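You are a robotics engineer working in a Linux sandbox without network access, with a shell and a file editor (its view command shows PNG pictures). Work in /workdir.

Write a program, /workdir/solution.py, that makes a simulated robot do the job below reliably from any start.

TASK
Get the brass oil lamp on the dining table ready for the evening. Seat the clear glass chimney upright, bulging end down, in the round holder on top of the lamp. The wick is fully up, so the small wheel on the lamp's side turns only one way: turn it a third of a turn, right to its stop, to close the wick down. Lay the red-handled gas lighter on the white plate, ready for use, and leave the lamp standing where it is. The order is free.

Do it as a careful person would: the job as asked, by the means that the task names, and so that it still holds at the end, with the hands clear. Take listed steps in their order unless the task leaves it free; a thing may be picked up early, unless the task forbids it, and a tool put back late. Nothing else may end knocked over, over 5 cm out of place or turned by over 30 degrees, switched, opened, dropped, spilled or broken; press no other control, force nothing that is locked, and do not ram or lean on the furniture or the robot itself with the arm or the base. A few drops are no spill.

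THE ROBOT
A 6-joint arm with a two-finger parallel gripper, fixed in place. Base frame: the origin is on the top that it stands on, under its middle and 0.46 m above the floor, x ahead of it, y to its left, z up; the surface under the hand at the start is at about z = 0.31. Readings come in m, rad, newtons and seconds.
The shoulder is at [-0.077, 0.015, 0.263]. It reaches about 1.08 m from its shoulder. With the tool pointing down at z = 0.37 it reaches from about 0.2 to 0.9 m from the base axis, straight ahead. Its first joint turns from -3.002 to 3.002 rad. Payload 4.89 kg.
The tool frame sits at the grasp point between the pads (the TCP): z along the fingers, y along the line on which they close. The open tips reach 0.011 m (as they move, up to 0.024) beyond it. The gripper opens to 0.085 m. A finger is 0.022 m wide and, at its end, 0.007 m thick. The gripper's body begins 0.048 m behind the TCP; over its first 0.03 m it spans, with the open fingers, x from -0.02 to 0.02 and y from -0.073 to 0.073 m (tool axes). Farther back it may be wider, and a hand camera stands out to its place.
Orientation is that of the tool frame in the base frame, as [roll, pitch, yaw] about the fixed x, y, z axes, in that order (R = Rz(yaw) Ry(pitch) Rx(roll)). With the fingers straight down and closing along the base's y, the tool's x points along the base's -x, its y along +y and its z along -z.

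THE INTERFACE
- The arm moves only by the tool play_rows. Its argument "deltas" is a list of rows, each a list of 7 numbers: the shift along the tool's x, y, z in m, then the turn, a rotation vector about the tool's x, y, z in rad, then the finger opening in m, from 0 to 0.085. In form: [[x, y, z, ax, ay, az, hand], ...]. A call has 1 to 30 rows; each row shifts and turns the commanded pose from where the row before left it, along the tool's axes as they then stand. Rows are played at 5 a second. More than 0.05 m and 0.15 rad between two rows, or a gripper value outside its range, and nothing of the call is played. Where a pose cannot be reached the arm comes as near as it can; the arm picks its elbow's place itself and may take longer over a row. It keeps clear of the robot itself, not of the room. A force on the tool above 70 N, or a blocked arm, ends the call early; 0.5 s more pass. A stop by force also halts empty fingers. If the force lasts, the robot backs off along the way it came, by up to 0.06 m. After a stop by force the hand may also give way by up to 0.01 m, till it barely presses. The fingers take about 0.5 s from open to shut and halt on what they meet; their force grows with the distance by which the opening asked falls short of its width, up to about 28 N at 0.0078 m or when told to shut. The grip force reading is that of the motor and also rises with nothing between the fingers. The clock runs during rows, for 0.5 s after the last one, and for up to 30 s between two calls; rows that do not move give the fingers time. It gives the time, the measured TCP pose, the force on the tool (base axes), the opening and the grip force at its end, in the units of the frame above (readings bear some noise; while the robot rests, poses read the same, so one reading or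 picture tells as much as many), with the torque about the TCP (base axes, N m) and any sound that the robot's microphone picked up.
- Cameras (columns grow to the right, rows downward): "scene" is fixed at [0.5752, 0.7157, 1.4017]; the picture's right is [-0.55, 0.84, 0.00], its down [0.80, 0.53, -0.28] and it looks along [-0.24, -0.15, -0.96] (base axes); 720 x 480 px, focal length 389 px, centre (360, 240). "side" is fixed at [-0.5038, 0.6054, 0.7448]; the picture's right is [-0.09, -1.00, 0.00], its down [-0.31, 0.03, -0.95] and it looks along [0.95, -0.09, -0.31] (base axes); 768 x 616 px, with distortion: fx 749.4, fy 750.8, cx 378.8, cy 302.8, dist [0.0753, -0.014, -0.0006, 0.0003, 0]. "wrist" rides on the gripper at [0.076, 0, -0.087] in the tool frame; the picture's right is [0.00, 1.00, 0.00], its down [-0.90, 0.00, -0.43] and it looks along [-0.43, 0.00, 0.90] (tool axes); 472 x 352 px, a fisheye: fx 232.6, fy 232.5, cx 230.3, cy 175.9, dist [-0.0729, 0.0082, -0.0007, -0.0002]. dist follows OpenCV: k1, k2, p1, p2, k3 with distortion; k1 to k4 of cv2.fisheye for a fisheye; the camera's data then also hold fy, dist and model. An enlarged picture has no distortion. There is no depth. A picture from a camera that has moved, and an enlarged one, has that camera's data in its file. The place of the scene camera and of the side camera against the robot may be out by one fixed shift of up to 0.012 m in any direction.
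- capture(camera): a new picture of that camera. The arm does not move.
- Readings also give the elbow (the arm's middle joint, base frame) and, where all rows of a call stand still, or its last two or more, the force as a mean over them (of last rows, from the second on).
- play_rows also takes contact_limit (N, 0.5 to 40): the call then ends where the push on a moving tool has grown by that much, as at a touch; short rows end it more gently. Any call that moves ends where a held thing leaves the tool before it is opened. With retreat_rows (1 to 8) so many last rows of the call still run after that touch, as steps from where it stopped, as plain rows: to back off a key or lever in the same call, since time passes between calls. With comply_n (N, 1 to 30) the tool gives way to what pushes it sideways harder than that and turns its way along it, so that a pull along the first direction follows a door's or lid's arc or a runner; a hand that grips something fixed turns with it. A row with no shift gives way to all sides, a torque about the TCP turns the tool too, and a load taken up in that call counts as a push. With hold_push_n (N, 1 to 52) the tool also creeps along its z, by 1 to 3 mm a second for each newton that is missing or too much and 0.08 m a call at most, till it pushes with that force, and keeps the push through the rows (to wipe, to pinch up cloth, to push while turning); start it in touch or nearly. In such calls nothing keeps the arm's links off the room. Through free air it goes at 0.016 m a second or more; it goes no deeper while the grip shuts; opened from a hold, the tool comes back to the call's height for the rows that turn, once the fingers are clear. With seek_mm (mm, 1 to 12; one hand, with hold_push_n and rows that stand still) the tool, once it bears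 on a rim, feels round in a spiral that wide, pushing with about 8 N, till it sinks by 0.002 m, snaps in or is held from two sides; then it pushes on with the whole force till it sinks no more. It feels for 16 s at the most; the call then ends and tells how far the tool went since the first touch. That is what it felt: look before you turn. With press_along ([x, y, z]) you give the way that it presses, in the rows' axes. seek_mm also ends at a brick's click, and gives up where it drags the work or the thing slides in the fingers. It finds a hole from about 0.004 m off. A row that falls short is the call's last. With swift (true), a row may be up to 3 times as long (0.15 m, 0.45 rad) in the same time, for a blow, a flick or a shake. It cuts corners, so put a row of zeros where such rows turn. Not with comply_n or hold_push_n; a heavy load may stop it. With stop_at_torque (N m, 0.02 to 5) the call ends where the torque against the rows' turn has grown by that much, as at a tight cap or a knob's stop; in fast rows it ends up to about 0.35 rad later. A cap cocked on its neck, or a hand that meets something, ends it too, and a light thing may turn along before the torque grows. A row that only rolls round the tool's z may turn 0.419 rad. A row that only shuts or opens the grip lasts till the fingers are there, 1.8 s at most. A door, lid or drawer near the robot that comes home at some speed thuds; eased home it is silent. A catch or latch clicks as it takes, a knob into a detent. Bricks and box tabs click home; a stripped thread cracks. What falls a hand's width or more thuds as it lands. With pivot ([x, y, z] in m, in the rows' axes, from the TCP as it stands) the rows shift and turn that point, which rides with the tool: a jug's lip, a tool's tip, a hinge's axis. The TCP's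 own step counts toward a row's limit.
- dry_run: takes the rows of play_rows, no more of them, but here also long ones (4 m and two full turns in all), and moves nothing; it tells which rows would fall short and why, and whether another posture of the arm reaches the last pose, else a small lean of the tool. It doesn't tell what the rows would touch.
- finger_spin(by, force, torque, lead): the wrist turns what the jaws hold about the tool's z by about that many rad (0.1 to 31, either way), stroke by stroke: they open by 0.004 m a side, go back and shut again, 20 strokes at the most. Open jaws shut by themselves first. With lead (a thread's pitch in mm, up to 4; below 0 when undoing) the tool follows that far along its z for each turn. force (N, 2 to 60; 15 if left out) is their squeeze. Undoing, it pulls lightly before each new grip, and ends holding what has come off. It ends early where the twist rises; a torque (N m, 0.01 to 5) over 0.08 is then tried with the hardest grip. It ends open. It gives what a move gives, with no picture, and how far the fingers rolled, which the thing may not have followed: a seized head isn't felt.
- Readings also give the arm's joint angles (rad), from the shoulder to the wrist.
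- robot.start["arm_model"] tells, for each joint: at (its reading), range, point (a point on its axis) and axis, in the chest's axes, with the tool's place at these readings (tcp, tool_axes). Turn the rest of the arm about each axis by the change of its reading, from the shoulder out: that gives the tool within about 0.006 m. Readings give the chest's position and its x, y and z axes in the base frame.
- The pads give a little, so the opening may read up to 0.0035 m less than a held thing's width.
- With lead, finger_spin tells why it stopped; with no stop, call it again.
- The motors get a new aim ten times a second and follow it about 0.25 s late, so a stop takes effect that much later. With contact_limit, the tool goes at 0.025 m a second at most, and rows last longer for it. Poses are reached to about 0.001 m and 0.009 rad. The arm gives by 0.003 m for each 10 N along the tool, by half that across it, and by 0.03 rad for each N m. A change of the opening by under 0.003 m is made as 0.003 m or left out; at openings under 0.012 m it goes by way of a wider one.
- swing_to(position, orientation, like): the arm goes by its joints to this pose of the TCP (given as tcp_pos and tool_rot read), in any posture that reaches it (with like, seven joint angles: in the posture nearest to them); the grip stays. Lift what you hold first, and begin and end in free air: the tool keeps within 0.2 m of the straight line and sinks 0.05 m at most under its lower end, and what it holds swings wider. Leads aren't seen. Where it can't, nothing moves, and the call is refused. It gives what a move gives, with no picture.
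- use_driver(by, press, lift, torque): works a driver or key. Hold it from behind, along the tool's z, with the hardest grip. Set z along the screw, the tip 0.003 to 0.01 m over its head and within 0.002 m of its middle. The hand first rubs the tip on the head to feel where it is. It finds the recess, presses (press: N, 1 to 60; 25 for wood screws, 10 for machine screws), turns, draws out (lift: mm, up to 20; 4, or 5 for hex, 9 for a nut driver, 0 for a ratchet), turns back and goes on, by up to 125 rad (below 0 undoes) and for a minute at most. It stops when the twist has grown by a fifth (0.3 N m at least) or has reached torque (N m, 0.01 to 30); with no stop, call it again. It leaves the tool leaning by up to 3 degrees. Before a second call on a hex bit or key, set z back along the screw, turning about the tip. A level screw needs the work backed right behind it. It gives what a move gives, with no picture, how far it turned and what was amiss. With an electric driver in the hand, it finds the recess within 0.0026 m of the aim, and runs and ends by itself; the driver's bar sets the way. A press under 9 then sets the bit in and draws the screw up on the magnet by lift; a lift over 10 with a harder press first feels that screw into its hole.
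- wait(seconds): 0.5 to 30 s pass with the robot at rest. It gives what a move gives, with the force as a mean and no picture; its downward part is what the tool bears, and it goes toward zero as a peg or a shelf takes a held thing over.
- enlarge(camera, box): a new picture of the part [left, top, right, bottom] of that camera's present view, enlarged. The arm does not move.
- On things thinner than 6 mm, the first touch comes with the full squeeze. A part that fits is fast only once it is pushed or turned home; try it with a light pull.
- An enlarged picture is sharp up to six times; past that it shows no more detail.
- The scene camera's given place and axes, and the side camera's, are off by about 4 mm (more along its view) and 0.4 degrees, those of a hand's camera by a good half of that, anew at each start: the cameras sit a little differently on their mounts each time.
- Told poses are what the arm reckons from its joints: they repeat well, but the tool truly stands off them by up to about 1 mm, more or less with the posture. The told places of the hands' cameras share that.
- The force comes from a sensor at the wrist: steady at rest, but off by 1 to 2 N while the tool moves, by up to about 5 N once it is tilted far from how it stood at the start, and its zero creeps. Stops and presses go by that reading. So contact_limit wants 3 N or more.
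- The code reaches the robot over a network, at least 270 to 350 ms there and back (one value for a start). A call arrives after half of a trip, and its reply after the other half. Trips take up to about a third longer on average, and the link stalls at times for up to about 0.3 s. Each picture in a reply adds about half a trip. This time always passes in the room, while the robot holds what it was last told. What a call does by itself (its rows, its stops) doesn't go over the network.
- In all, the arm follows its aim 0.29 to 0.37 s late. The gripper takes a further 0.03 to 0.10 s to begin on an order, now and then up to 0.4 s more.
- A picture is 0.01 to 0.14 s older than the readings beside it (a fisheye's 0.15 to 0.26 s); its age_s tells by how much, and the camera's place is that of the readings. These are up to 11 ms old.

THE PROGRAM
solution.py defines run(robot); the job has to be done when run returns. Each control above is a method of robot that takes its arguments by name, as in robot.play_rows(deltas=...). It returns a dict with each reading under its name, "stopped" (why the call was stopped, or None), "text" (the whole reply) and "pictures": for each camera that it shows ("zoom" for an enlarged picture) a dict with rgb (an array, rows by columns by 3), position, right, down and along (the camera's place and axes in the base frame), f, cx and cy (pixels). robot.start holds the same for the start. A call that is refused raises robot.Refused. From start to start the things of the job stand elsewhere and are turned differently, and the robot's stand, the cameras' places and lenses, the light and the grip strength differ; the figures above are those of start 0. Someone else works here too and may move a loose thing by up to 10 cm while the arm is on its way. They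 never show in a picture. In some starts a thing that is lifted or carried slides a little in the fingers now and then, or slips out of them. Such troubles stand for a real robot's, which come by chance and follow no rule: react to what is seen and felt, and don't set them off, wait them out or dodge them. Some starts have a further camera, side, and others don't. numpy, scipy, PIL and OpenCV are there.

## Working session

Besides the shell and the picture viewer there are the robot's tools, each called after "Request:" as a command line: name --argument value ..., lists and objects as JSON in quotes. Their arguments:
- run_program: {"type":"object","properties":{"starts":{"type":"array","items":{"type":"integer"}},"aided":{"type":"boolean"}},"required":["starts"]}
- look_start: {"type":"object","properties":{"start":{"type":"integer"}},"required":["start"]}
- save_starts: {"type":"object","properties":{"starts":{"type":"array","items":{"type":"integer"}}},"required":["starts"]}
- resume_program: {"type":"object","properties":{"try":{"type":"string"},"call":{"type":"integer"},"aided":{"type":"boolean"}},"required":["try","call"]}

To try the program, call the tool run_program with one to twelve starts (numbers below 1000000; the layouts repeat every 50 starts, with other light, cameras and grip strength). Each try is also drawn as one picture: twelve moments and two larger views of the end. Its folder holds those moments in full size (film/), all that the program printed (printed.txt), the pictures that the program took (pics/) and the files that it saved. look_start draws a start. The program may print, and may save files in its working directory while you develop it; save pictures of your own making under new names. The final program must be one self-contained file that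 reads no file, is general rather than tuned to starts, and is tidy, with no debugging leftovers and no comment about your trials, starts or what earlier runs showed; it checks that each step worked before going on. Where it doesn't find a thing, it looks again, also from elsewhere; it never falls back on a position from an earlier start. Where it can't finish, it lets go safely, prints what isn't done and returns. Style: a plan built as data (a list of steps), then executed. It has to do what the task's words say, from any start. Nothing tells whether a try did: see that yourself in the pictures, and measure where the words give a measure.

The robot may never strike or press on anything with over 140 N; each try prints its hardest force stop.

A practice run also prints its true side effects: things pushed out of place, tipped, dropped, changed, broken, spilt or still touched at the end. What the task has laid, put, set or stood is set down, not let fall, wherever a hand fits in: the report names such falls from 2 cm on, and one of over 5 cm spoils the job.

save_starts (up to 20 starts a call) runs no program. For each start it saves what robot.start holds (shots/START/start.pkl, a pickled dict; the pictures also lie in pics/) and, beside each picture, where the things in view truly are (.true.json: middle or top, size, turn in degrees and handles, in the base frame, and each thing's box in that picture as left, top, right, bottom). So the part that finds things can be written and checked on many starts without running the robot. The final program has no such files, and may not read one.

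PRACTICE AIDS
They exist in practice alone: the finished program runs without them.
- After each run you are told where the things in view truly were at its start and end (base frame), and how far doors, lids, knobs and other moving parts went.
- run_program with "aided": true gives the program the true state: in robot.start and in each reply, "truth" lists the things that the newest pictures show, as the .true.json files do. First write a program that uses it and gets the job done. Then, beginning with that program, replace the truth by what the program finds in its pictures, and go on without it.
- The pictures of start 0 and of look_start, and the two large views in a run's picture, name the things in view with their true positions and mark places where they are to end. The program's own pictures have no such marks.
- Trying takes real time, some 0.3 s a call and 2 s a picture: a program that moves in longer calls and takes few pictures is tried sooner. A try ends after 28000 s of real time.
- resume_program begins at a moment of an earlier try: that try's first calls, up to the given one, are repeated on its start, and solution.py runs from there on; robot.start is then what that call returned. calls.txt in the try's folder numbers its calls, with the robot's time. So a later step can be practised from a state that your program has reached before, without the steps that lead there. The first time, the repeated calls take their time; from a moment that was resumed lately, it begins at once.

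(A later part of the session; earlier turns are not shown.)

```bash
cd /workdir; cat > tab.py <<'E'
import json,pickle,glob,os,numpy as np
for i in range(60):
    if not os.path.exists(f'shots/{i}'): continue
    s=pickle.load(open(f'shots/{i}/start.pkl','rb'))
    t={x['name']:x for x in json.load(open(f'shots/{i}/pics/000_scene.true.json'))['things']}
    print(i,list(s['pictures']),'tcp',s['tcp_pos'],s['tool_rot'],'cam',s['pictures']['scene']['position'],s['pictures']['scene']['f'], s['chest position'])
    for n,x in t.items():
        print('    ',{k:v for k,v in x.items() if k not in('moves','tilt')})
E
python3 tab.py
```

```text
0 ['scene', 'wrist', 'side'] tcp [-0.0325, 0.3867, 0.6623] [3.141, 0.0, 3.142] cam [0.5752 0.7157 1.4017] 389.0 [0.0001, -0.0001, 0.2628]
     {'name': 'lamp chimney', 'centre': [0.728, 0.732, 0.4], 'size': [0.072, 0.072, 0.18], 'yaw': -122.0, 'foot_top_z': [0.31, 0.49], 'box': [314, 397, 343, 432]}
     {'name': 'oil lamp gallery', 'top': [0.556, 0.567, 0.404], 'size': [0.008, 0.008], 'yaw': -134.0}
     {'name': 'wick wheel', 'centre': [0.513, 0.522, 0.408], 'handles': [[0.511, 0.521, 0.408]], 'axis': [0.7, 0.72, 0.0], 'pivot': [0.514, 0.524, 0.408], 'now': 120.0, 'shut_open': [0.0, 120.0], 'box': [304, 287, 312, 301]}
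     {'name': 'gas lighter', 'centre': [0.425, 0.82, 0.324], 'size': [0.25, 0.022, 0.028], 'yaw': 0.0, 'foot_top_z': [0.31, 0.338], 'box': [395, 289, 448, 371]}
     {'name': 'side plate', 'centre': [0.204, 0.578, 0.322], 'size': [0.2, 0.2, 0.024], 'yaw': -21.0, 'foot_top_z': [0.31, 0.335], 'box': [355, 184, 424, 250]}
1 ['scene', 'wrist', 'side'] tcp [0.0251, 0.3866, 0.6057] [3.141, 0.0, -3.142] cam [0.7035 0.7336 1.3918] 424.3 [-0.0001, 0.0002, 0.263]
     {'name': 'lamp chimney', 'centre': [0.756, 0.724, 0.4], 'size': [0.072, 0.072, 0.18], 'yaw': 150.0, 'foot_top_z': [0.31, 0.49], 'box': [332, 402, 364, 437]}
     {'name': 'oil lamp gallery', 'top': [0.383, 0.555, 0.404], 'size': [0.008, 0.008], 'yaw': -164.0}
     {'name': 'wick wheel', 'centre': [0.323, 0.538, 0.408], 'handles': [[0.321, 0.538, 0.408]], 'axis': [0.96, 0.27, 0.0], 'pivot': [0.325, 0.539, 0.408], 'now': 120.0, 'shut_open': [0.0, 120.0], 'box': [327, 213, 336, 227]}
     {'name': 'gas lighter', 'centre': [0.325, 0.82, 0.324], 'size': [0.25, 0.022, 0.028], 'yaw': 0.0, 'foot_top_z': [0.31, 0.338], 'box': [421, 217, 451, 306]}
     {'name': 'side plate', 'centre': [0.089, 0.542, 0.322], 'size': [0.2, 0.2, 0.024], 'yaw': -171.0, 'foot_top_z': [0.31, 0.335], 'box': [326, 125, 397, 187]}
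2 ['scene', 'wrist', 'side'] tcp [-0.1213, 0.4585, 0.6053] [3.14, 0.0, 3.141] cam [0.6449 0.5315 1.4196] 391.9 [0.0001, -0.0001, 0.263]
     {'name': 'lamp chimney', 'centre': [0.759, 0.602, 0.4], 'size': [0.072, 0.072, 0.18], 'yaw': -152.0, 'foot_top_z': [0.31, 0.49], 'box': [374, 389, 402, 421]}
     {'name': 'oil lamp gallery', 'top': [0.333, 0.613, 0.404], 'size': [0.008, 0.008], 'yaw': -140.0}
     {'name': 'wick wheel', 'centre': [0.285, 0.573, 0.408], 'handles': [[0.284, 0.572, 0.408]], 'axis': [0.77, 0.64, 0.0], 'pivot': [0.287, 0.574, 0.408], 'now': 120.0, 'shut_open': [0.0, 120.0], 'box': [357, 217, 369, 229]}
     {'name': 'gas lighter', 'centre': [0.464, 0.69, 0.324], 'size': [0.25, 0.022, 0.028], 'yaw': -101.0, 'foot_top_z': [0.31, 0.338], 'box': [363, 281, 453, 296]}
     {'name': 'side plate', 'centre': [0.01, 0.612, 0.322], 'size': [0.2, 0.2, 0.024], 'yaw': 3.0, 'foot_top_z': [0.31, 0.335], 'box': [334, 117, 398, 175]}
3 ['scene', 'wrist', 'side'] tcp [0.059, 0.3837, 0.6603] [-3.141, 0.0, 3.141] cam [0.4563 0.5908 1.3672] 538.9 [-0.0, 0.0, 0.263]
     {'name': 'lamp chimney', 'centre': [0.595, 0.498, 0.4], 'size': [0.072, 0.072, 0.18], 'yaw': -123.0, 'foot_top_z': [0.31, 0.49], 'box': [255, 381, 300, 422]}
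     {'name': 'oil lamp gallery', 'top': [0.409, 0.421, 0.404], 'size': [0.008, 0.008], 'yaw': -123.0}
     {'name': 'wick wheel', 'centre': [0.376, 0.368, 0.408], 'handles': [[0.375, 0.367, 0.408]], 'axis': [0.54, 0.84, 0.0], 'pivot': [0.377, 0.37, 0.408], 'now': 120.0, 'shut_open': [0.0, 120.0], 'box': [258, 253, 273, 272]}
     {'name': 'gas lighter', 'centre': [0.375, 0.82, 0.324], 'size': [0.25, 0.022, 0.028], 'yaw': 0.0, 'foot_top_z': [0.31, 0.338], 'box': [459, 300, 514, 426]}
     {'name': 'side plate', 'centre': [0.12, 0.522, 0.322], 'size': [0.2, 0.2, 0.024], 'yaw': 77.0, 'foot_top_z': [0.31, 0.335], 'box': [345, 135, 445, 230]}
4 ['scene', 'wrist', 'side'] tcp [0.1217, 0.3681, 0.606] [-3.14, 0.002, 3.14] cam [0.3458 0.5246 1.3814] 502.6 [-0.0002, 0.0003, 0.2628]
     {'name': 'lamp chimney', 'centre': [0.506, 0.508, 0.4], 'size': [0.072, 0.072, 0.18], 'yaw': -93.0, 'foot_top_z': [0.31, 0.49], 'box': [363, 376, 399, 419]}
     {'name': 'oil lamp gallery', 'top': [0.463, 0.664, 0.404], 'size': [0.008, 0.008], 'yaw': -33.0}
     {'name': 'wick wheel', 'centre': [0.516, 0.63, 0.408], 'handles': [[0.517, 0.629, 0.408]], 'axis': [-0.84, 0.54, 0.0], 'pivot': [0.514, 0.631, 0.408], 'now': 120.0, 'shut_open': [0.0, 120.0], 'box': [438, 362, 450, 381]}
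     {'name': 'gas lighter', 'centre': [0.375, 0.82, 0.324], 'size': [0.25, 0.022, 0.028], 'yaw': 0.0, 'foot_top_z': [0.31, 0.338], 'box': [462, 217, 520, 328]}
     {'name': 'side plate', 'centre': [0.026, 0.58, 0.322], 'size': [0.2, 0.2, 0.024], 'yaw': 85.0, 'foot_top_z': [0.31, 0.335], 'box': [274, 123, 367, 213]}
5 ['scene', 'wrist', 'side'] tcp [0.3666, 0.2486, 0.6053] [3.142, 0.0, 3.142] cam [0.6655 0.5086 1.3991] 419.5 [0.0002, -0.0001, 0.2628]
     {'name': 'lamp chimney', 'centre': [0.812, 0.494, 0.4], 'size': [0.072, 0.072, 0.18], 'yaw': -148.0, 'foot_top_z': [0.31, 0.49], 'box': [338, 367, 369, 403]}
     {'name': 'oil lamp gallery', 'top': [0.53, 0.499, 0.404], 'size': [0.008, 0.008], 'yaw': -146.0}
     {'name': 'wick wheel', 'centre': [0.479, 0.464, 0.408], 'handles': [[0.477, 0.463, 0.408]], 'axis': [0.83, 0.56, 0.0], 'pivot': [0.481, 0.465, 0.408], 'now': 120.0, 'shut_open': [0.0, 120.0], 'box': [329, 236, 341, 250]}
     {'name': 'gas lighter', 'centre': [0.425, 0.82, 0.324], 'size': [0.25, 0.022, 0.028], 'yaw': 0.0, 'foot_top_z': [0.31, 0.338], 'box': [462, 174, 478, 268]}
     {'name': 'side plate', 'centre': [0.227, 0.537, 0.322], 'size': [0.2, 0.2, 0.024], 'yaw': -128.0, 'foot_top_z': [0.31, 0.335], 'box': [322, 118, 396, 189]}
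     {'name': 'oil lamp', 'centre': [0.53, 0.499, 0.363], 'size': [0.1, 0.1, 0.107], 'yaw': -146.0, 'foot_top_z': [0.31, 0.417], 'box': [329, 242, 371, 286]}
6 ['scene', 'wrist', 'side'] tcp [0.0168, 0.3876, 0.6057] [-3.142, 0.0, -3.141] cam [0.6372 0.5733 1.3893] 454.8 [-0.0002, -0.0, 0.2629]
     {'name': 'lamp chimney', 'centre': [0.657, 0.6, 0.4], 'size': [0.072, 0.072, 0.18], 'yaw': -58.0, 'foot_top_z': [0.31, 0.49], 'box': [355, 392, 389, 428]}
     {'name': 'oil lamp gallery', 'top': [0.519, 0.611, 0.404], 'size': [0.008, 0.008], 'yaw': -165.0}
     {'name': 'wick wheel', 'centre': [0.459, 0.595, 0.408], 'handles': [[0.457, 0.594, 0.408]], 'axis': [0.97, 0.26, 0.0], 'pivot': [0.461, 0.595, 0.408], 'now': 120.0, 'shut_open': [0.0, 120.0], 'box': [371, 309, 382, 326]}
     {'name': 'gas lighter', 'centre': [0.205, 0.729, 0.324], 'size': [0.25, 0.022, 0.028], 'yaw': 141.0, 'foot_top_z': [0.31, 0.338], 'box': [399, 187, 468, 259]}
     {'name': 'side plate', 'centre': [0.082, 0.463, 0.322], 'size': [0.2, 0.2, 0.024], 'yaw': -147.0, 'foot_top_z': [0.31, 0.335], 'box': [295, 135, 373, 205]}
7 ['scene', 'wrist', 'side'] tcp [0.358, 0.243, 0.6559] [-3.141, 0.0, -3.141] cam [0.4647 0.736  1.3278] 480.7 [-0.0001, -0.0001, 0.2628]
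     {'name': 'lamp chimney', 'centre': [0.593, 0.685, 0.4], 'size': [0.072, 0.072, 0.18], 'yaw': 178.0, 'foot_top_z': [0.31, 0.49], 'box': [264, 376, 306, 415]}
     {'name': 'oil lamp gallery', 'top': [0.479, 0.524, 0.404], 'size': [0.008, 0.008], 'yaw': -159.0}
     {'name': 'wick wheel', 'centre': [0.421, 0.501, 0.408], 'handles': [[0.419, 0.501, 0.408]], 'axis': [0.93, 0.36, 0.0], 'pivot': [0.423, 0.502, 0.408], 'now': 120.0, 'shut_open': [0.0, 120.0], 'box': [304, 257, 320, 275]}
     {'name': 'gas lighter', 'centre': [0.425, 0.82, 0.324], 'size': [0.25, 0.022, 0.028], 'yaw': 0.0, 'foot_top_z': [0.31, 0.338], 'box': [343, 370, 453, 447]}
     {'name': 'side plate', 'centre': [0.216, 0.5, 0.322], 'size': [0.2, 0.2, 0.024], 'yaw': -99.0, 'foot_top_z': [0.31, 0.335], 'box': [352, 178, 445, 267]}
     {'name': 'oil lamp', 'centre': [0.479, 0.524, 0.363], 'size': [0.1, 0.1, 0.107], 'yaw': -159.0, 'foot_top_z': [0.31, 0.417], 'box': [270, 266, 323, 320]}
8 ['scene', 'wrist', 'side'] tcp [0.2516, 0.296, 0.662] [3.141, 0.0, 3.142] cam [0.5656 0.589  1.3103] 659.4 [0.0, -0.0001, 0.2628]
     {'name': 'lamp chimney', 'centre': [0.525, 0.49, 0.4], 'size': [0.072, 0.072, 0.18], 'yaw': 53.0, 'foot_top_z': [0.31, 0.49], 'box': [262, 330, 315, 381]}
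     {'name': 'oil lamp gallery', 'top': [0.551, 0.648, 0.404], 'size': [0.008, 0.008], 'yaw': -51.0}
     {'name': 'wick wheel', 'centre': [0.591, 0.6, 0.408], 'handles': [[0.592, 0.598, 0.408]], 'axis': [-0.63, 0.77, 0.0], 'pivot': [0.589, 0.601, 0.408], 'now': 120.0, 'shut_open': [0.0, 120.0], 'box': [352, 402, 378, 423]}
     {'name': 'gas lighter', 'centre': [0.425, 0.82, 0.324], 'size': [0.25, 0.022, 0.028], 'yaw': 0.0, 'foot_top_z': [0.31, 0.338], 'box': [511, 238, 536, 407]}
     {'name': 'side plate', 'centre': [0.313, 0.669, 0.322], 'size': [0.2, 0.2, 0.024], 'yaw': -18.0, 'foot_top_z': [0.31, 0.335], 'box': [364, 171, 495, 298]}
9 ['scene', 'wrist', 'side'] tcp [0.1251, 0.3675, 0.6059] [3.14, 0.0, -3.141] cam [0.5216 0.5793 1.3378] 651.0 [-0.0, -0.0, 0.2631]
     {'name': 'lamp chimney', 'centre': [0.537, 0.592, 0.4], 'size': [0.072, 0.072, 0.18], 'yaw': -95.0, 'foot_top_z': [0.31, 0.49], 'box': [341, 387, 390, 438]}
     {'name': 'oil lamp gallery', 'top': [0.406, 0.726, 0.404], 'size': [0.008, 0.008], 'yaw': -103.0}
     {'name': 'wick wheel', 'centre': [0.392, 0.665, 0.408], 'handles': [[0.391, 0.664, 0.408]], 'axis': [0.23, 0.97, 0.0], 'pivot': [0.392, 0.668, 0.408], 'now': 120.0, 'shut_open': [0.0, 120.0], 'box': [421, 306, 446, 322]}
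     {'name': 'gas lighter', 'centre': [0.425, 0.82, 0.324], 'size': [0.25, 0.022, 0.028], 'yaw': 0.0, 'foot_top_z': [0.31, 0.338], 'box': [512, 272, 531, 437]}
     {'name': 'side plate', 'centre': [0.373, 0.465, 0.322], 'size': [0.2, 0.2, 0.024], 'yaw': 96.0, 'foot_top_z': [0.31, 0.335], 'box': [230, 232, 359, 360]}
10 ['scene', 'wrist', 'side'] tcp [0.3348, 0.1954, 0.6059] [3.142, 0.002, -3.142] cam [0.4237 0.6806 1.7417] 659.4 [-0.0001, -0.0, 0.263]
     {'name': 'lamp chimney', 'centre': [0.548, 0.542, 0.4], 'size': [0.072, 0.072, 0.18], 'yaw': 20.0, 'foot_top_z': [0.31, 0.49], 'box': [241, 371, 280, 407]}
     {'name': 'oil lamp gallery', 'top': [0.488, 0.66, 0.404], 'size': [0.008, 0.008], 'yaw': -104.0}
     {'name': 'wick wheel', 'centre': [0.473, 0.6, 0.408], 'handles': [[0.473, 0.598, 0.408]], 'axis': [0.24, 0.97, 0.0], 'pivot': [0.474, 0.602, 0.408], 'now': 120.0, 'shut_open': [0.0, 120.0], 'box': [299, 373, 314, 391]}
     {'name': 'gas lighter', 'centre': [0.299, 0.647, 0.324], 'size': [0.25, 0.022, 0.028], 'yaw': 128.0, 'foot_top_z': [0.31, 0.338], 'box': [319, 321, 437, 334]}
     {'name': 'side plate', 'centre': [0.056, 0.57, 0.322], 'size': [0.2, 0.2, 0.024], 'yaw': -157.0, 'foot_top_z': [0.31, 0.335], 'box': [376, 176, 467, 265]}
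11 ['scene', 'wrist', 'side'] tcp [-0.0546, 0.3843, 0.6457] [-3.141, 0.0, 3.14] cam [0.5259 0.8119 1.7804] 610.6 [0.0001, -0.0, 0.263]
     {'name': 'lamp chimney', 'centre': [0.767, 0.731, 0.4], 'size': [0.072, 0.072, 0.18], 'yaw': 77.0, 'foot_top_z': [0.31, 0.49], 'box': [233, 413, 271, 446]}
     {'name': 'oil lamp gallery', 'top': [0.478, 0.588, 0.404], 'size': [0.008, 0.008], 'yaw': -27.0}
     {'name': 'wick wheel', 'centre': [0.534, 0.56, 0.408], 'handles': [[0.535, 0.559, 0.408]], 'axis': [-0.89, 0.45, 0.0], 'pivot': [0.532, 0.561, 0.408], 'now': 120.0, 'shut_open': [0.0, 120.0], 'box': [292, 298, 308, 308]}
     {'name': 'gas lighter', 'centre': [0.477, 0.783, 0.324], 'size': [0.25, 0.022, 0.028], 'yaw': 7.0, 'foot_top_z': [0.31, 0.338], 'box': [333, 332, 415, 411]}
     {'name': 'side plate', 'centre': [0.126, 0.568, 0.322], 'size': [0.2, 0.2, 0.024], 'yaw': 148.0, 'foot_top_z': [0.31, 0.335], 'box': [397, 175, 479, 253]}
12 ['scene', 'wrist', 'side'] tcp [0.3478, 0.1717, 0.605] [3.141, -0.003, -3.141] cam [0.5849 0.737  1.7228] 659.4 [0.0, 0.0001, 0.2632]
     {'name': 'lamp chimney', 'centre': [0.756, 0.618, 0.4], 'size': [0.072, 0.072, 0.18], 'yaw': -94.0, 'foot_top_z': [0.31, 0.49], 'box': [241, 402, 281, 439]}
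     {'name': 'oil lamp gallery', 'top': [0.431, 0.522, 0.404], 'size': [0.008, 0.008], 'yaw': -64.0}
     {'name': 'wick wheel', 'centre': [0.458, 0.466, 0.408], 'handles': [[0.459, 0.465, 0.408]], 'axis': [-0.44, 0.9, 0.0], 'pivot': [0.457, 0.468, 0.408], 'now': 120.0, 'shut_open': [0.0, 120.0], 'box': [308, 253, 325, 264]}
     {'name': 'gas lighter', 'centre': [0.425, 0.82, 0.324], 'size': [0.25, 0.022, 0.028], 'yaw': 0.0, 'foot_top_z': [0.31, 0.338], 'box': [404, 325, 489, 417]}
     {'name': 'side plate', 'centre': [0.186, 0.585, 0.322], 'size': [0.2, 0.2, 0.024], 'yaw': 85.0, 'foot_top_z': [0.31, 0.335], 'box': [395, 171, 486, 259]}
     {'name': 'oil lamp', 'centre': [0.431, 0.522, 0.363], 'size': [0.1, 0.1, 0.107], 'yaw': -64.0, 'foot_top_z': [0.31, 0.417], 'box': [317, 246, 366, 299]}
13 ['scene', 'wrist', 'side'] tcp [0.0069, 0.3879, 0.6055] [3.142, 0.0, 3.141] cam [0.7464 0.6889 1.7888] 562.6 [-0.0, 0.0004, 0.2629]
     {'name': 'lamp chimney', 'centre': [0.752, 0.635, 0.4], 'size': [0.072, 0.072, 0.18], 'yaw': 53.0, 'foot_top_z': [0.31, 0.49], 'box': [327, 403, 356, 434]}
     {'name': 'oil lamp gallery', 'top': [0.28, 0.593, 0.404], 'size': [0.008, 0.008], 'yaw': -43.0}
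     {'name': 'wick wheel', 'centre': [0.326, 0.551, 0.408], 'handles': [[0.327, 0.55, 0.408]], 'axis': [-0.73, 0.68, 0.0], 'pivot': [0.324, 0.552, 0.408], 'now': 120.0, 'shut_open': [0.0, 120.0], 'box': [354, 235, 368, 246]}
     {'name': 'gas lighter', 'centre': [0.292, 0.762, 0.324], 'size': [0.25, 0.022, 0.028], 'yaw': -167.0, 'foot_top_z': [0.31, 0.338], 'box': [432, 216, 442, 307]}
     {'name': 'side plate', 'centre': [-0.001, 0.62, 0.322], 'size': [0.2, 0.2, 0.024], 'yaw': 159.0, 'foot_top_z': [0.31, 0.335], 'box': [380, 120, 450, 184]}
     {'name': 'oil lamp', 'centre': [0.28, 0.593, 0.363], 'size': [0.1, 0.1, 0.107], 'yaw': -43.0, 'foot_top_z': [0.31, 0.417], 'box': [359, 214, 398, 259]}
14 ['scene', 'wrist', 'side'] tcp [-0.0024, 0.3874, 0.6437] [3.138, 0.0, -3.141] cam [0.5374 0.6049 1.4254] 415.9 [-0.0001, 0.0, 0.263]
     {'name': 'lamp chimney', 'centre': [0.73, 0.635, 0.4], 'size': [0.072, 0.072, 0.18], 'yaw': -60.0, 'foot_top_z': [0.31, 0.49], 'box': [355, 379, 384, 416]}
     {'name': 'oil lamp gallery', 'top': [0.466, 0.71, 0.404], 'size': [0.008, 0.008], 'yaw': -147.0}
     {'name': 'wick wheel', 'centre': [0.414, 0.676, 0.408], 'handles': [[0.412, 0.675, 0.408]], 'axis': [0.84, 0.55, 0.0], 'pivot': [0.416, 0.677, 0.408], 'now': 120.0, 'shut_open': [0.0, 120.0], 'box': [394, 261, 405, 275]}
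     {'name': 'gas lighter', 'centre': [0.179, 0.788, 0.324], 'size': [0.25, 0.022, 0.028], 'yaw': 179.0, 'foot_top_z': [0.31, 0.338], 'box': [436, 144, 449, 233]}
     {'name': 'side plate', 'centre': [0.088, 0.547, 0.322], 'size': [0.2, 0.2, 0.024], 'yaw': 109.0, 'foot_top_z': [0.31, 0.335], 'box': [323, 113, 396, 182]}
15 ['scene', 'wrist', 'side'] tcp [0.2861, 0.2622, 0.6053] [-3.141, 0.0, 3.142] cam [0.6809 0.4829 1.4356] 464.7 [0.0, -0.0002, 0.263]
     {'name': 'lamp chimney', 'centre': [0.776, 0.575, 0.4], 'size': [0.072, 0.072, 0.18], 'yaw': -62.0, 'foot_top_z': [0.31, 0.49], 'box': [379, 393, 412, 429]}
< truncated lines 97-99 >
..., 'centre': [0.186, 0.723, 0.324], 'size': [0.25, 0.022, 0.028], 'yaw': 167.0, 'foot_top_z': [0.31, 0.338], 'box': [454, 129, 486, 217]}
     {'name': 'side plate', 'centre': [0.242, 0.497, 0.322], 'size': [0.2, 0.2, 0.024], 'yaw': -151.0, 'foot_top_z': [0.31, 0.335], 'box': [342, 146, 421, 221]}
16 ['scene', 'wrist', 'side'] tcp [0.3063, 0.2375, 0.6277] [-3.142, -0.002, -3.14] cam [0.6632 0.2824 1.6868] 659.4 [-0.0001, 0.0001, 0.2629]
     {'name': 'lamp chimney', 'centre': [0.648, 0.45, 0.4], 'size': [0.072, 0.072, 0.18], 'yaw': -33.0, 'foot_top_z': [0.31, 0.49], 'box': [412, 368, 449, 406]}
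     {'name': 'oil lamp gallery', 'top': [0.496, 0.642, 0.404], 'size': [0.008, 0.008], 'yaw': -31.0}
     {'name': 'wick wheel', 'centre': [0.55, 0.61, 0.408], 'handles': [[0.551, 0.609, 0.408]], 'axis': [-0.86, 0.51, 0.0], 'pivot': [0.548, 0.611, 0.408], 'now': 120.0, 'shut_open': [0.0, 120.0], 'box': [468, 282, 480, 301]}
     {'name': 'gas lighter', 'centre': [0.248, 0.78, 0.324], 'size': [0.25, 0.022, 0.028], 'yaw': 176.0, 'foot_top_z': [0.31, 0.338], 'box': [425, 107, 487, 201]}
     {'name': 'side plate', 'centre': [0.084, 0.614, 0.322], 'size': [0.2, 0.2, 0.024], 'yaw': 90.0, 'foot_top_z': [0.31, 0.335], 'box': [308, 90, 397, 171]}
17 ['scene', 'wrist', 'side'] tcp [0.2121, 0.3249, 0.6052] [3.141, 0.002, -3.141] cam [0.5242 0.5014 1.3214] 595.7 [-0.0001, 0.0, 0.2629]
     {'name': 'lamp chimney', 'centre': [0.539, 0.543, 0.4], 'size': [0.072, 0.072, 0.18], 'yaw': 17.0, 'foot_top_z': [0.31, 0.49], 'box': [370, 365, 415, 412]}
     {'name': 'oil lamp gallery', 'top': [0.381, 0.604, 0.404], 'size': [0.008, 0.008], 'yaw': -32.0}
     {'name': 'wick wheel', 'centre': [0.434, 0.571, 0.408], 'handles': [[0.435, 0.57, 0.408]], 'axis': [-0.85, 0.53, 0.0], 'pivot': [0.432, 0.572, 0.408], 'now': 120.0, 'shut_open': [0.0, 120.0], 'box': [386, 297, 400, 321]}
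     {'name': 'gas lighter', 'centre': [0.434, 0.788, 0.324], 'size': [0.25, 0.022, 0.028], 'yaw': 3.0, 'foot_top_z': [0.31, 0.338], 'box': [482, 219, 546, 360]}
     {'name': 'side plate', 'centre': [0.144, 0.605, 0.322], 'size': [0.2, 0.2, 0.024], 'yaw': -84.0, 'foot_top_z': [0.31, 0.335], 'box': [309, 105, 421, 211]}
     {'name': 'oil lamp', 'centre': [0.381, 0.604, 0.363], 'size': [0.1, 0.1, 0.107], 'yaw': -32.0, 'foot_top_z': [0.31, 0.417], 'box': [371, 249, 435, 316]}
18 ['scene', 'wrist', 'side'] tcp [0.1675, 0.35, 0.6525] [3.14, 0.0, 3.14] cam [0.519  0.7005 1.3344] 518.3 [0.0, 0.0001, 0.263]
     {'name': 'lamp chimney', 'centre': [0.611, 0.576, 0.4], 'size': [0.072, 0.072, 0.18], 'yaw': 138.0, 'foot_top_z': [0.31, 0.49], 'box': [250, 361, 296, 402]}
     {'name': 'oil lamp gallery', 'top': [0.412, 0.555, 0.404], 'size': [0.008, 0.008], 'yaw': -123.0}
     {'name': 'wick wheel', 'centre': [0.379, 0.502, 0.408], 'handles': [[0.378, 0.501, 0.408]], 'axis': [0.54, 0.84, 0.0], 'pivot': [0.38, 0.504, 0.408], 'now': 120.0, 'shut_open': [0.0, 120.0], 'box': [319, 249, 332, 268]}
     {'name': 'gas lighter', 'centre': [0.425, 0.82, 0.324], 'size': [0.25, 0.022, 0.028], 'yaw': 0.0, 'foot_top_z': [0.31, 0.338], 'box': [399, 332, 484, 443]}
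     {'name': 'side plate', 'centre': [0.189, 0.628, 0.322], 'size': [0.2, 0.2, 0.024], 'yaw': -10.0, 'foot_top_z': [0.31, 0.335], 'box': [387, 184, 486, 279]}
     {'name': 'oil lamp', 'centre': [0.412, 0.555, 0.363], 'size': [0.1, 0.1, 0.107], 'yaw': -123.0, 'foot_top_z': [0.31, 0.417], 'box': [310, 261, 364, 319]}
19 ['scene', 'wrist', 'side'] tcp [0.3097, 0.2347, 0.6056] [3.142, 0.0, -3.14] cam [0.6216 0.5216 1.2912] 641.3 [0.0002, 0.0001, 0.263]
     {'name': 'lamp chimney', 'centre': [0.588, 0.563, 0.4], 'size': [0.072, 0.072, 0.18], 'yaw': -50.0, 'foot_top_z': [0.31, 0.49], 'box': [361, 378, 411, 430]}
     {'name': 'oil lamp gallery', 'top': [0.45, 0.65, 0.404], 'size': [0.008, 0.008], 'yaw': -90.0}
     {'name': 'wick wheel', 'centre': [0.45, 0.588, 0.408], 'handles': [[0.45, 0.586, 0.408]], 'axis': [0.0, 1.0, 0.0], 'pivot': [0.45, 0.59, 0.408], 'now': 120.0, 'shut_open': [0.0, 120.0], 'box': [408, 294, 433, 310]}
     {'name': 'gas lighter', 'centre': [0.459, 0.753, 0.324], 'size': [0.25, 0.022, 0.028], 'yaw': 168.0, 'foot_top_z': [0.31, 0.338], 'box': [491, 249, 539, 410]}
     {'name': 'side plate', 'centre': [0.338, 0.46, 0.322], 'size': [0.2, 0.2, 0.024], 'yaw': 91.0, 'foot_top_z': [0.31, 0.335], 'box': [267, 172, 395, 296]}
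20 ['scene', 'wrist', 'side'] tcp [-0.0837, 0.379, 0.6394] [3.141, 0.0, -3.141] cam [0.4026 0.5554 1.4153] 368.7 [0.0001, -0.0001, 0.2629]
     {'name': 'lamp chimney', 'centre': [0.684, 0.753, 0.4], 'size': [0.072, 0.072, 0.18], 'yaw': 67.0, 'foot_top_z': [0.31, 0.49], 'box': [396, 373, 424, 412]}
     {'name': 'oil lamp gallery', 'top': [0.391, 0.529, 0.404], 'size': [0.008, 0.008], 'yaw': -93.0}
     {'name': 'wick wheel', 'centre': [0.388, 0.467, 0.408], 'handles': [[0.388, 0.465, 0.408]], 'axis': [0.06, 1.0, 0.0], 'pivot': [0.388, 0.469, 0.408], 'now': 120.0, 'shut_open': [0.0, 120.0], 'box': [323, 259, 336, 268]}
     {'name': 'gas lighter', 'centre': [0.282, 0.802, 0.324], 'size': [0.25, 0.022, 0.028], 'yaw': 180.0, 'foot_top_z': [0.31, 0.338], 'box': [435, 208, 454, 291]}
     {'name': 'side plate', 'centre': [0.14, 0.487, 0.322], 'size': [0.2, 0.2, 0.024], 'yaw': -1.0, 'foot_top_z': [0.31, 0.335], 'box': [316, 151, 383, 217]}
21 ['scene', 'wrist', 'side'] tcp [0.4702, 0.2329, 0.5328] [3.142, 0.0, -3.142] cam [ 0.1978 -0.7368  1.8523] 553.1 [0.0001, 0.0002, 0.2632]
     {'name': 'lamp chimney', 'centre': [0.196, -0.863, 0.4], 'size': [0.072, 0.072, 0.18], 'yaw': 149.0, 'foot_top_z': [0.31, 0.49], 'box': [365, 404, 393, 433]}
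     {'name': 'oil lamp gallery', 'top': [0.378, -0.318, 0.404], 'size': [0.008, 0.008], 'yaw': 77.0}
     {'name': 'wick wheel', 'centre': [0.392, -0.258, 0.408], 'handles': [[0.392, -0.256, 0.408]], 'axis': [-0.22, -0.97, 0.0], 'pivot': [0.391, -0.26, 0.408], 'now': 120.0, 'shut_open': [0.0, 120.0], 'box': [341, 175, 349, 188]}
     {'name': 'gas lighter', 'centre': [0.554, -0.441, 0.324], 'size': [0.25, 0.022, 0.028], 'yaw': 13.0, 'foot_top_z': [0.31, 0.338], 'box': [390, 192, 459, 249]}
     {'name': 'side plate', 'centre': [0.547, -0.103, 0.322], 'size': [0.2, 0.2, 0.024], 'yaw': -8.0, 'foot_top_z': [0.31, 0.335], 'box': [337, 90, 404, 153]}
22 ['scene', 'wrist', 'side'] tcp [0.3122, 0.2303, 0.6053] [-3.141, 0.0, -3.141] cam [0.6396 0.5577 1.4152] 420.9 [0.0001, -0.0, 0.2629]
     {'name': 'lamp chimney', 'centre': [0.78, 0.681, 0.4], 'size': [0.072, 0.072, 0.18], 'yaw': 81.0, 'foot_top_z': [0.31, 0.49], 'box': [392, 396, 424, 434]}
     {'name': 'oil lamp gallery', 'top': [0.427, 0.635, 0.404], 'size': [0.008, 0.008], 'yaw': -163.0}
     {'name': 'wick wheel', 'centre': [0.368, 0.616, 0.408], 'handles': [[0.366, 0.616, 0.408]], 'axis': [0.95, 0.3, 0.0], 'pivot': [0.37, 0.617, 0.408], 'now': 120.0, 'shut_open': [0.0, 120.0], 'box': [385, 231, 394, 246]}
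     {'name': 'gas lighter', 'centre': [0.425, 0.82, 0.324], 'size': [0.25, 0.022, 0.028], 'yaw': 0.0, 'foot_top_z': [0.31, 0.338], 'box': [460, 222, 470, 318]}
     {'name': 'side plate', 'centre': [0.128, 0.574, 0.322], 'size': [0.2, 0.2, 0.024], 'yaw': 103.0, 'foot_top_z': [0.31, 0.335], 'box': [341, 124, 413, 191]}
23 ['scene', 'wrist', 'side'] tcp [0.2592, 0.288, 0.6534] [3.142, 0.0, -3.136] cam [0.7412 0.5785 1.4532] 396.8 [-0.0, 0.0001, 0.2631]
     {'name': 'lamp chimney', 'centre': [0.864, 0.577, 0.4], 'size': [0.072, 0.072, 0.18], 'yaw': -158.0, 'foot_top_z': [0.31, 0.49], 'box': [347, 383, 375, 414]}
     {'name': 'oil lamp gallery', 'top': [0.512, 0.574, 0.404], 'size': [0.008, 0.008], 'yaw': -165.0}
     {'name': 'wick wheel', 'centre': [0.452, 0.558, 0.408], 'handles': [[0.45, 0.558, 0.408]], 'axis': [0.97, 0.25, 0.0], 'pivot': [0.454, 0.559, 0.408], 'now': 120.0, 'shut_open': [0.0, 120.0], 'box': [342, 235, 350, 248]}
     {'name': 'gas lighter', 'centre': [0.425, 0.82, 0.324], 'size': [0.25, 0.022, 0.028], 'yaw': 0.0, 'foot_top_z': [0.31, 0.338], 'box': [427, 193, 441, 275]}
     {'name': 'side plate', 'centre': [0.222, 0.436, 0.322], 'size': [0.2, 0.2, 0.024], 'yaw': 166.0, 'foot_top_z': [0.31, 0.335], 'box': [271, 145, 336, 206]}
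24 ['scene', 'wrist', 'side'] tcp [0.1088, 0.3722, 0.629] [-3.14, 0.0, -3.141] cam [0.6823 0.5265 1.4387] 456.2 [-0.0, 0.0001, 0.2631]
     {'name': 'lamp chimney', 'centre': [0.744, 0.656, 0.4], 'size': [0.072, 0.072, 0.18], 'yaw': -8.0, 'foot_top_z': [0.31, 0.49], 'box': [399, 398, 434, 432]}
     {'name': 'oil lamp gallery', 'top': [0.317, 0.556, 0.404], 'size': [0.008, 0.008], 'yaw': -137.0}
     {'name': 'wick wheel', 'centre': [0.271, 0.514, 0.408], 'handles': [[0.27, 0.513, 0.408]], 'axis': [0.74, 0.68, 0.0], 'pivot': [0.273, 0.515, 0.408], 'now': 120.0, 'shut_open': [0.0, 120.0], 'box': [335, 206, 349, 219]}
     {'name': 'gas lighter', 'centre': [0.56, 0.762, 0.324], 'size': [0.25, 0.022, 0.028], 'yaw': 1.0, 'foot_top_z': [0.31, 0.338], 'box': [438, 278, 460, 384]}
     {'name': 'side plate', 'centre': [0.078, 0.638, 0.322], 'size': [0.2, 0.2, 0.024], 'yaw': 29.0, 'foot_top_z': [0.31, 0.335], 'box': [347, 119, 421, 186]}
     {'name': 'oil lamp', 'centre': [0.317, 0.556, 0.363], 'size': [0.1, 0.1, 0.107], 'yaw': -137.0, 'foot_top_z': [0.31, 0.417], 'box': [338, 212, 380, 259]}
25 ['scene', 'wrist', 'side'] tcp [0.3062, 0.2385, 0.6052] [-3.141, 0.0, -3.142] cam [0.6733 0.5943 1.3828] 416.0 [-0.0001, 0.0, 0.263]
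     {'name': 'lamp chimney', 'centre': [0.725, 0.698, 0.4], 'size': [0.072, 0.072, 0.18], 'yaw': 79.0, 'foot_top_z': [0.31, 0.49], 'box': [384, 392, 415, 425]}
     {'name': 'oil lamp gallery', 'top': [0.306, 0.513, 0.404], 'size': [0.008, 0.008], 'yaw': -92.0}
     {'name': 'wick wheel', 'centre': [0.304, 0.451, 0.408], 'handles': [[0.304, 0.449, 0.408]], 'axis': [0.04, 1.0, 0.0], 'pivot': [0.304, 0.453, 0.408], 'now': 120.0, 'shut_open': [0.0, 120.0], 'box': [329, 208, 344, 217]}
     {'name': 'gas lighter', 'centre': [0.355, 0.792, 0.324], 'size': [0.25, 0.022, 0.028], 'yaw': -175.0, 'foot_top_z': [0.31, 0.338], 'box': [450, 221, 462, 314]}
     {'name': 'side plate', 'centre': [0.087, 0.497, 0.322], 'size': [0.2, 0.2, 0.024], 'yaw': -151.0, 'foot_top_z': [0.31, 0.335], 'box': [332, 126, 402, 188]}
     {'name': 'oil lamp', 'centre': [0.306, 0.513, 0.363], 'size': [0.1, 0.1, 0.107], 'yaw': -92.0, 'foot_top_z': [0.31, 0.417], 'box': [337, 203, 376, 249]}
26 ['scene', 'wrist', 'side'] tcp [0.3006, 0.2452, 0.6559] [-3.141, -0.002, 3.14] cam [0.6356 0.645  1.4096] 452.3 [-0.0001, 0.0, 0.263]
     {'name': 'lamp chimney', 'centre': [0.779, 0.546, 0.4], 'size': [0.072, 0.072, 0.18], 'yaw': 118.0, 'foot_top_z': [0.31, 0.49], 'box': [263, 402, 302, 438]}
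     {'name': 'oil lamp gallery', 'top': [0.413, 0.496, 0.404], 'size': [0.008, 0.008], 'yaw': -81.0}
     {'name': 'wick wheel', 'centre': [0.422, 0.434, 0.408], 'handles': [[0.423, 0.433, 0.408]], 'axis': [-0.15, 0.99, 0.0], 'pivot': [0.422, 0.437, 0.408], 'now': 120.0, 'shut_open': [0.0, 120.0], 'box': [322, 245, 337, 255]}
     {'name': 'gas lighter', 'centre': [0.48, 0.692, 0.324], 'size': [0.25, 0.022, 0.028], 'yaw': -155.0, 'foot_top_z': [0.31, 0.338], 'box': [402, 281, 415, 390]}
     {'name': 'side plate', 'centre': [0.127, 0.561, 0.322], 'size': [0.2, 0.2, 0.024], 'yaw': 107.0, 'foot_top_z': [0.31, 0.335], 'box': [391, 151, 469, 223]}
     {'name': 'oil lamp', 'centre': [0.413, 0.496, 0.363], 'size': [0.1, 0.1, 0.107], 'yaw': -81.0, 'foot_top_z': [0.31, 0.417], 'box': [330, 242, 373, 290]}
27 ['scene', 'wrist', 'side'] tcp [0.4728, 0.0355, 0.6059] [3.141, 0.0, 3.141] cam [ 0.7278 -0.1635  1.4435] 644.4 [0.0, -0.0002, 0.2631]
     {'name': 'lamp chimney', 'centre': [0.54, -0.16, 0.4], 'size': [0.072, 0.072, 0.18], 'yaw': 64.0, 'foot_top_z': [0.31, 0.49], 'box': [231, 275, 281, 317]}
     {'name': 'oil lamp gallery', 'top': [0.839, -0.033, 0.404], 'size': [0.008, 0.008], 'yaw': -167.0}
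     {'name': 'wick wheel', 'centre': [0.778, -0.046, 0.408], 'handles': [[0.776, -0.047, 0.408]], 'axis': [0.98, 0.22, 0.0], 'pivot': [0.78, -0.046, 0.408], 'now': 120.0, 'shut_open': [0.0, 120.0], 'box': [413, 286, 435, 300]}
     {'name': 'gas lighter', 'centre': [0.876, -0.214, 0.324], 'size': [0.25, 0.022, 0.028], 'yaw': -132.0, 'foot_top_z': [0.31, 0.338], 'box': [355, 379, 494, 444]}
     {'name': 'side plate', 'centre': [0.914, 0.247, 0.322], 'size': [0.2, 0.2, 0.024], 'yaw': -66.0, 'foot_top_z': [0.31, 0.335], 'box': [497, 127, 610, 237]}
     {'name': 'oil lamp', 'centre': [0.839, -0.033, 0.363], 'size': [0.1, 0.1, 0.107], 'yaw': -167.0, 'foot_top_z': [0.31, 0.417], 'box': [419, 273, 484, 335]}
28 ['scene', 'wrist', 'side'] tcp [0.2579, -0.2897, 0.6055] [-3.141, 0.0, -3.142] cam [ 0.1224 -0.6625  1.7399] 659.4 [-0.0001, 0.0, 0.2631]
     {'name': 'lamp chimney', 'centre': [0.153, -0.783, 0.4], 'size': [0.072, 0.072, 0.18], 'yaw': 120.0, 'foot_top_z': [0.31, 0.49], 'box': [394, 374, 429, 409]}
     {'name': 'oil lamp gallery', 'top': [0.293, -0.329, 0.404], 'size': [0.008, 0.008], 'yaw': 144.0}
     {'name': 'wick wheel', 'centre': [0.243, -0.292, 0.408], 'handles': [[0.241, -0.291, 0.408]], 'axis': [0.81, -0.58, 0.0], 'pivot': [0.245, -0.294, 0.408], 'now': 120.0, 'shut_open': [0.0, 120.0], 'box': [239, 211, 257, 221]}
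     {'name': 'gas lighter', 'centre': [0.562, -0.598, 0.324], 'size': [0.25, 0.022, 0.028], 'yaw': -135.0, 'foot_top_z': [0.31, 0.338], 'box': [431, 135, 459, 243]}
     {'name': 'side plate', 'centre': [0.442, -0.185, 0.322], 'size': [0.2, 0.2, 0.024], 'yaw': 156.0, 'foot_top_z': [0.31, 0.335], 'box': [221, 85, 309, 169]}
     {'name': 'oil lamp', 'centre': [0.293, -0.329, 0.363], 'size': [0.1, 0.1, 0.107], 'yaw': 144.0, 'foot_top_z': [0.31, 0.417], 'box': [250, 186, 300, 239]}
29 ['scene', 'wrist', 'side'] tcp [0.018, 0.3873, 0.6054] [-3.142, 0.0, 3.142] cam [0.5137 0.7102 1.4   ] 555.3 [-0.0001, -0.0001, 0.2629]
     {'name': 'lamp chimney', 'centre': [0.486, 0.603, 0.4], 'size': [0.072, 0.072, 0.18], 'yaw': -177.0, 'foot_top_z': [0.31, 0.49], 'box': [293, 399, 333, 441]}
     {'name': 'oil lamp gallery', 'top': [0.124, 0.709, 0.404], 'size': [0.008, 0.008], 'yaw': -60.0}
     {'name': 'wick wheel', 'centre': [0.155, 0.655, 0.408], 'handles': [[0.156, 0.654, 0.408]], 'axis': [-0.5, 0.86, 0.0], 'pivot': [0.154, 0.657, 0.408], 'now': 120.0, 'shut_open': [0.0, 120.0], 'box': [401, 253, 420, 264]}
     {'name': 'gas lighter', 'centre': [0.374, 0.867, 0.324], 'size': [0.25, 0.022, 0.028], 'yaw': -102.0, 'foot_top_z': [0.31, 0.338], 'box': [410, 377, 532, 461]}
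     {'name': 'side plate', 'centre': [0.039, 0.433, 0.322], 'size': [0.2, 0.2, 0.024], 'yaw': 7.0, 'foot_top_z': [0.31, 0.335], 'box': [277, 146, 370, 230]}
     {'name': 'oil lamp', 'centre': [0.124, 0.709, 0.363], 'size': [0.1, 0.1, 0.107], 'yaw': -60.0, 'foot_top_z': [0.31, 0.417], 'box': [407, 234, 462, 293]}
```

```bash
cd /workdir; cat > mont.py <<'E'
import sys,cv2,numpy as np
def mont(files,cols,w,out):
    ims=[]
    for f in files:
        im=cv2.imread(f) if isinstance(f,str) else f
        h=int(im.shape[0]*w/im.shape[1]); ims.append(cv2.resize(im,(w,h),interpolation=cv2.INTER_AREA if w<im.shape[1] else cv2.INTER_CUBIC))
    H=max(i.shape[0] for i in ims)
    ims=[np.pad(i,((0,H-i.shape[0]),(0,0),(0,0))) for i in ims]
    while len(ims)%cols: ims.append(np.zeros_like(ims[0]))
    cv2.imwrite(out,np.vstack([np.hstack(ims[i:i+cols]) for i in range(0,len(ims),cols)]))
if __name__=='__main__':
    mont(sys.argv[4:],int(sys.argv[1]),int(sys.argv[2]),sys.argv[3])
E
python3 mont.py 3 600 m.png shots/{3,7,9,12,16,21,27,28,29}/pics/000_scene.png
```

```text
(no output)
```

View /workdir/m.png

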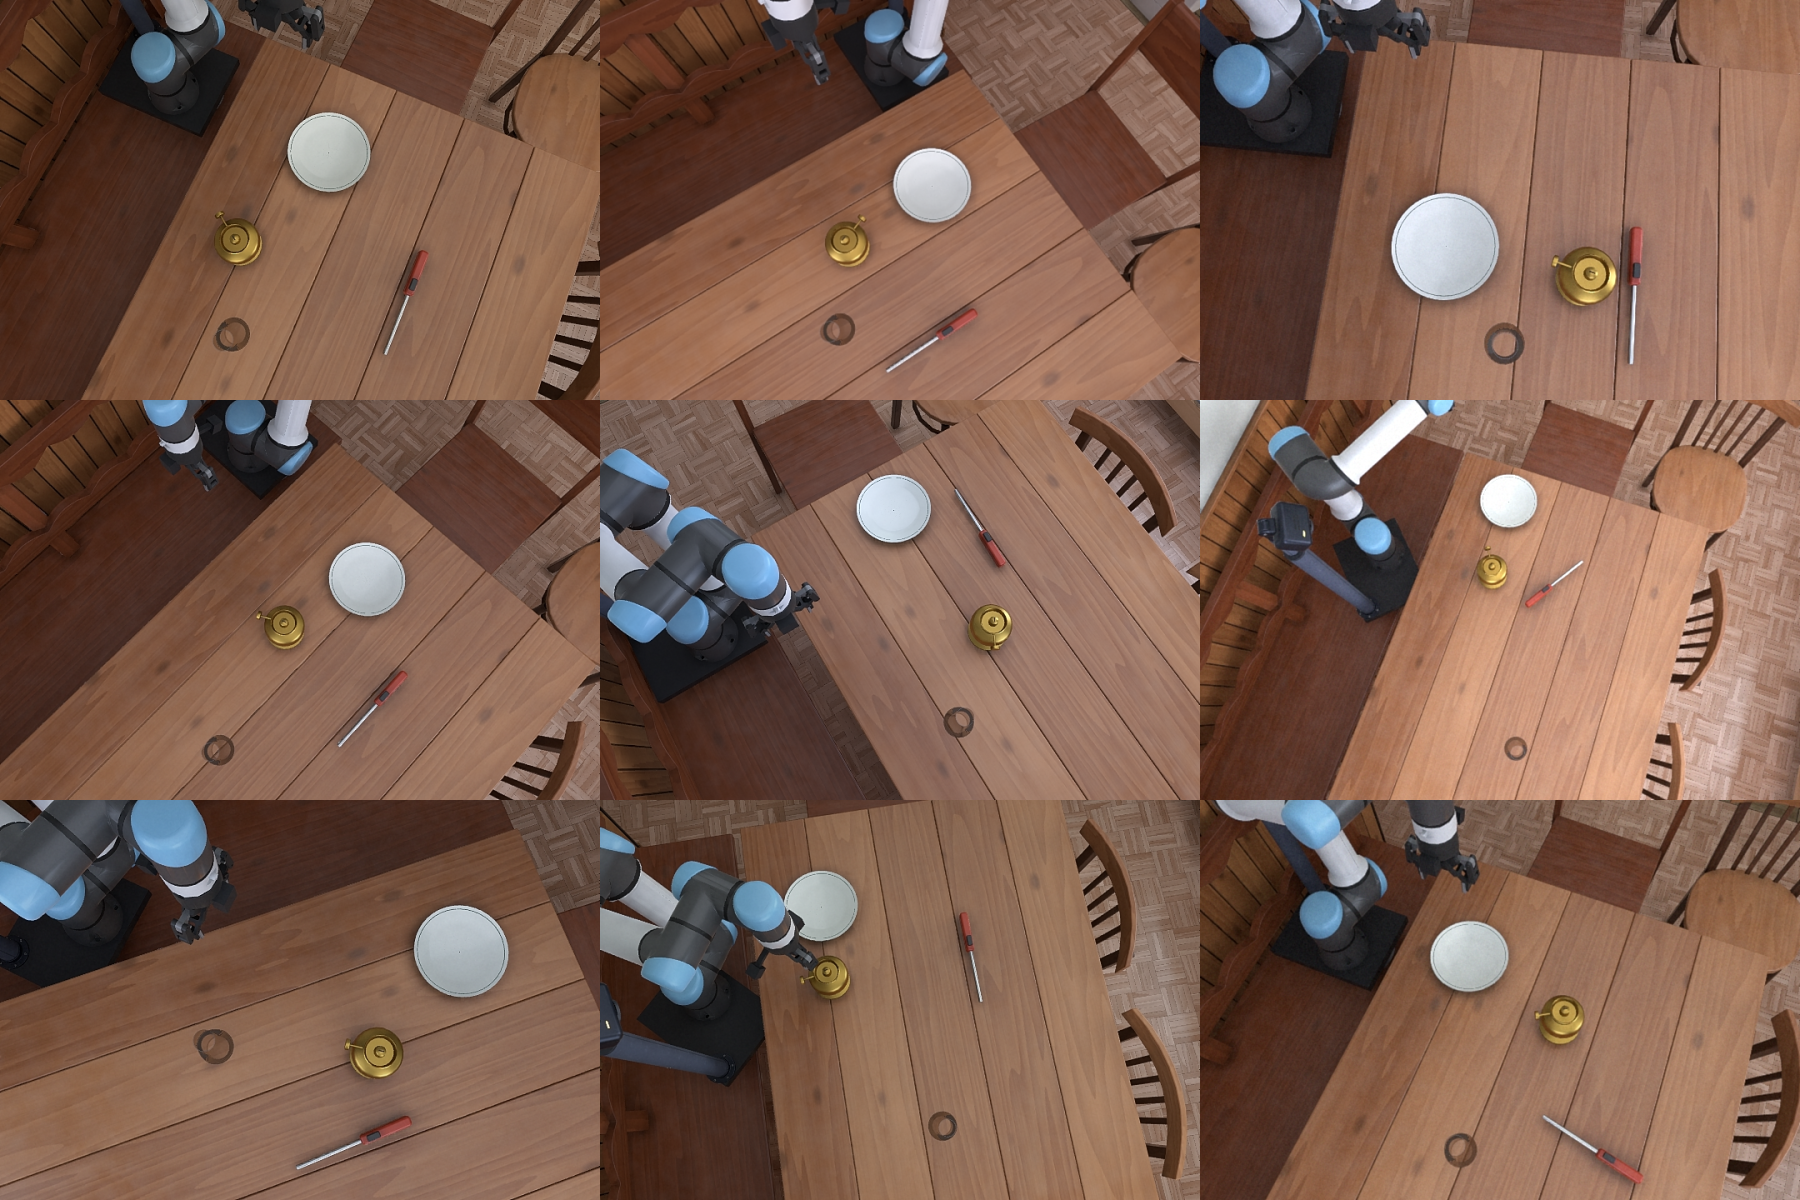

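Request:
save_starts --starts '[30,31,32,33,34,35,36,37,38,39,40,41,42,43,44,45,46,47,48,49]'

```text
shots/30: start.pkl, pics/000_scene.true.json, pics/000_wrist.true.json, pics/000_side.true.json
shots/31: start.pkl, pics/000_scene.true.json, pics/000_wrist.true.json, pics/000_side.true.json
shots/32: start.pkl, pics/000_scene.true.json, pics/000_wrist.true.json, pics/000_side.true.json
shots/33: start.pkl, pics/000_scene.true.json, pics/000_wrist.true.json, pics/000_side.true.json
shots/34: start.pkl, pics/000_scene.true.json, pics/000_wrist.true.json, pics/000_side.true.json
shots/35: start.pkl, pics/000_scene.true.json, pics/000_wrist.true.json, pics/000_side.true.json
shots/36: start.pkl, pics/000_scene.true.json, pics/000_wrist.true.json, pics/000_side.true.json
shots/37: start.pkl, pics/000_scene.true.json, pics/000_wrist.true.json, pics/000_side.true.json
shots/38: start.pkl, pics/000_scene.true.json, pics/000_wrist.true.json, pics/000_side.true.json
shots/39: start.pkl, pics/000_scene.true.json, pics/000_wrist.true.json, pics/000_side.true.json
shots/40: start.pkl, pics/000_scene.true.json, pics/000_wrist.true.json, pics/000_side.true.json
shots/41: start.pkl, pics/000_scene.true.json, pics/000_wrist.true.json, pics/000_side.true.json
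shots/42: start.pkl, pics/000_scene.true.json, pics/000_wrist.true.json, pics/000_side.true.json
shots/43: start.pkl, pics/000_scene.true.json, pics/000_wrist.true.json, pics/000_side.true.json
shots/44: start.pkl, pics/000_scene.true.json, pics/000_wrist.true.json, pics/000_side.true.json
shots/45: start.pkl, pics/000_scene.true.json, pics/000_wrist.true.json, pics/000_side.true.json
shots/46: start.pkl, pics/000_scene.true.json, pics/000_wrist.true.json, pics/000_side.true.json
shots/47: start.pkl, pics/000_scene.true.json, pics/000_wrist.true.json, pics/000_side.true.json
shots/48: start.pkl, pics/000_scene.true.json, pics/000_wrist.true.json, pics/000_side.true.json
shots/49: start.pkl, pics/000_scene.true.json, pics/000_wrist.true.json, pics/000_side.true.json
```

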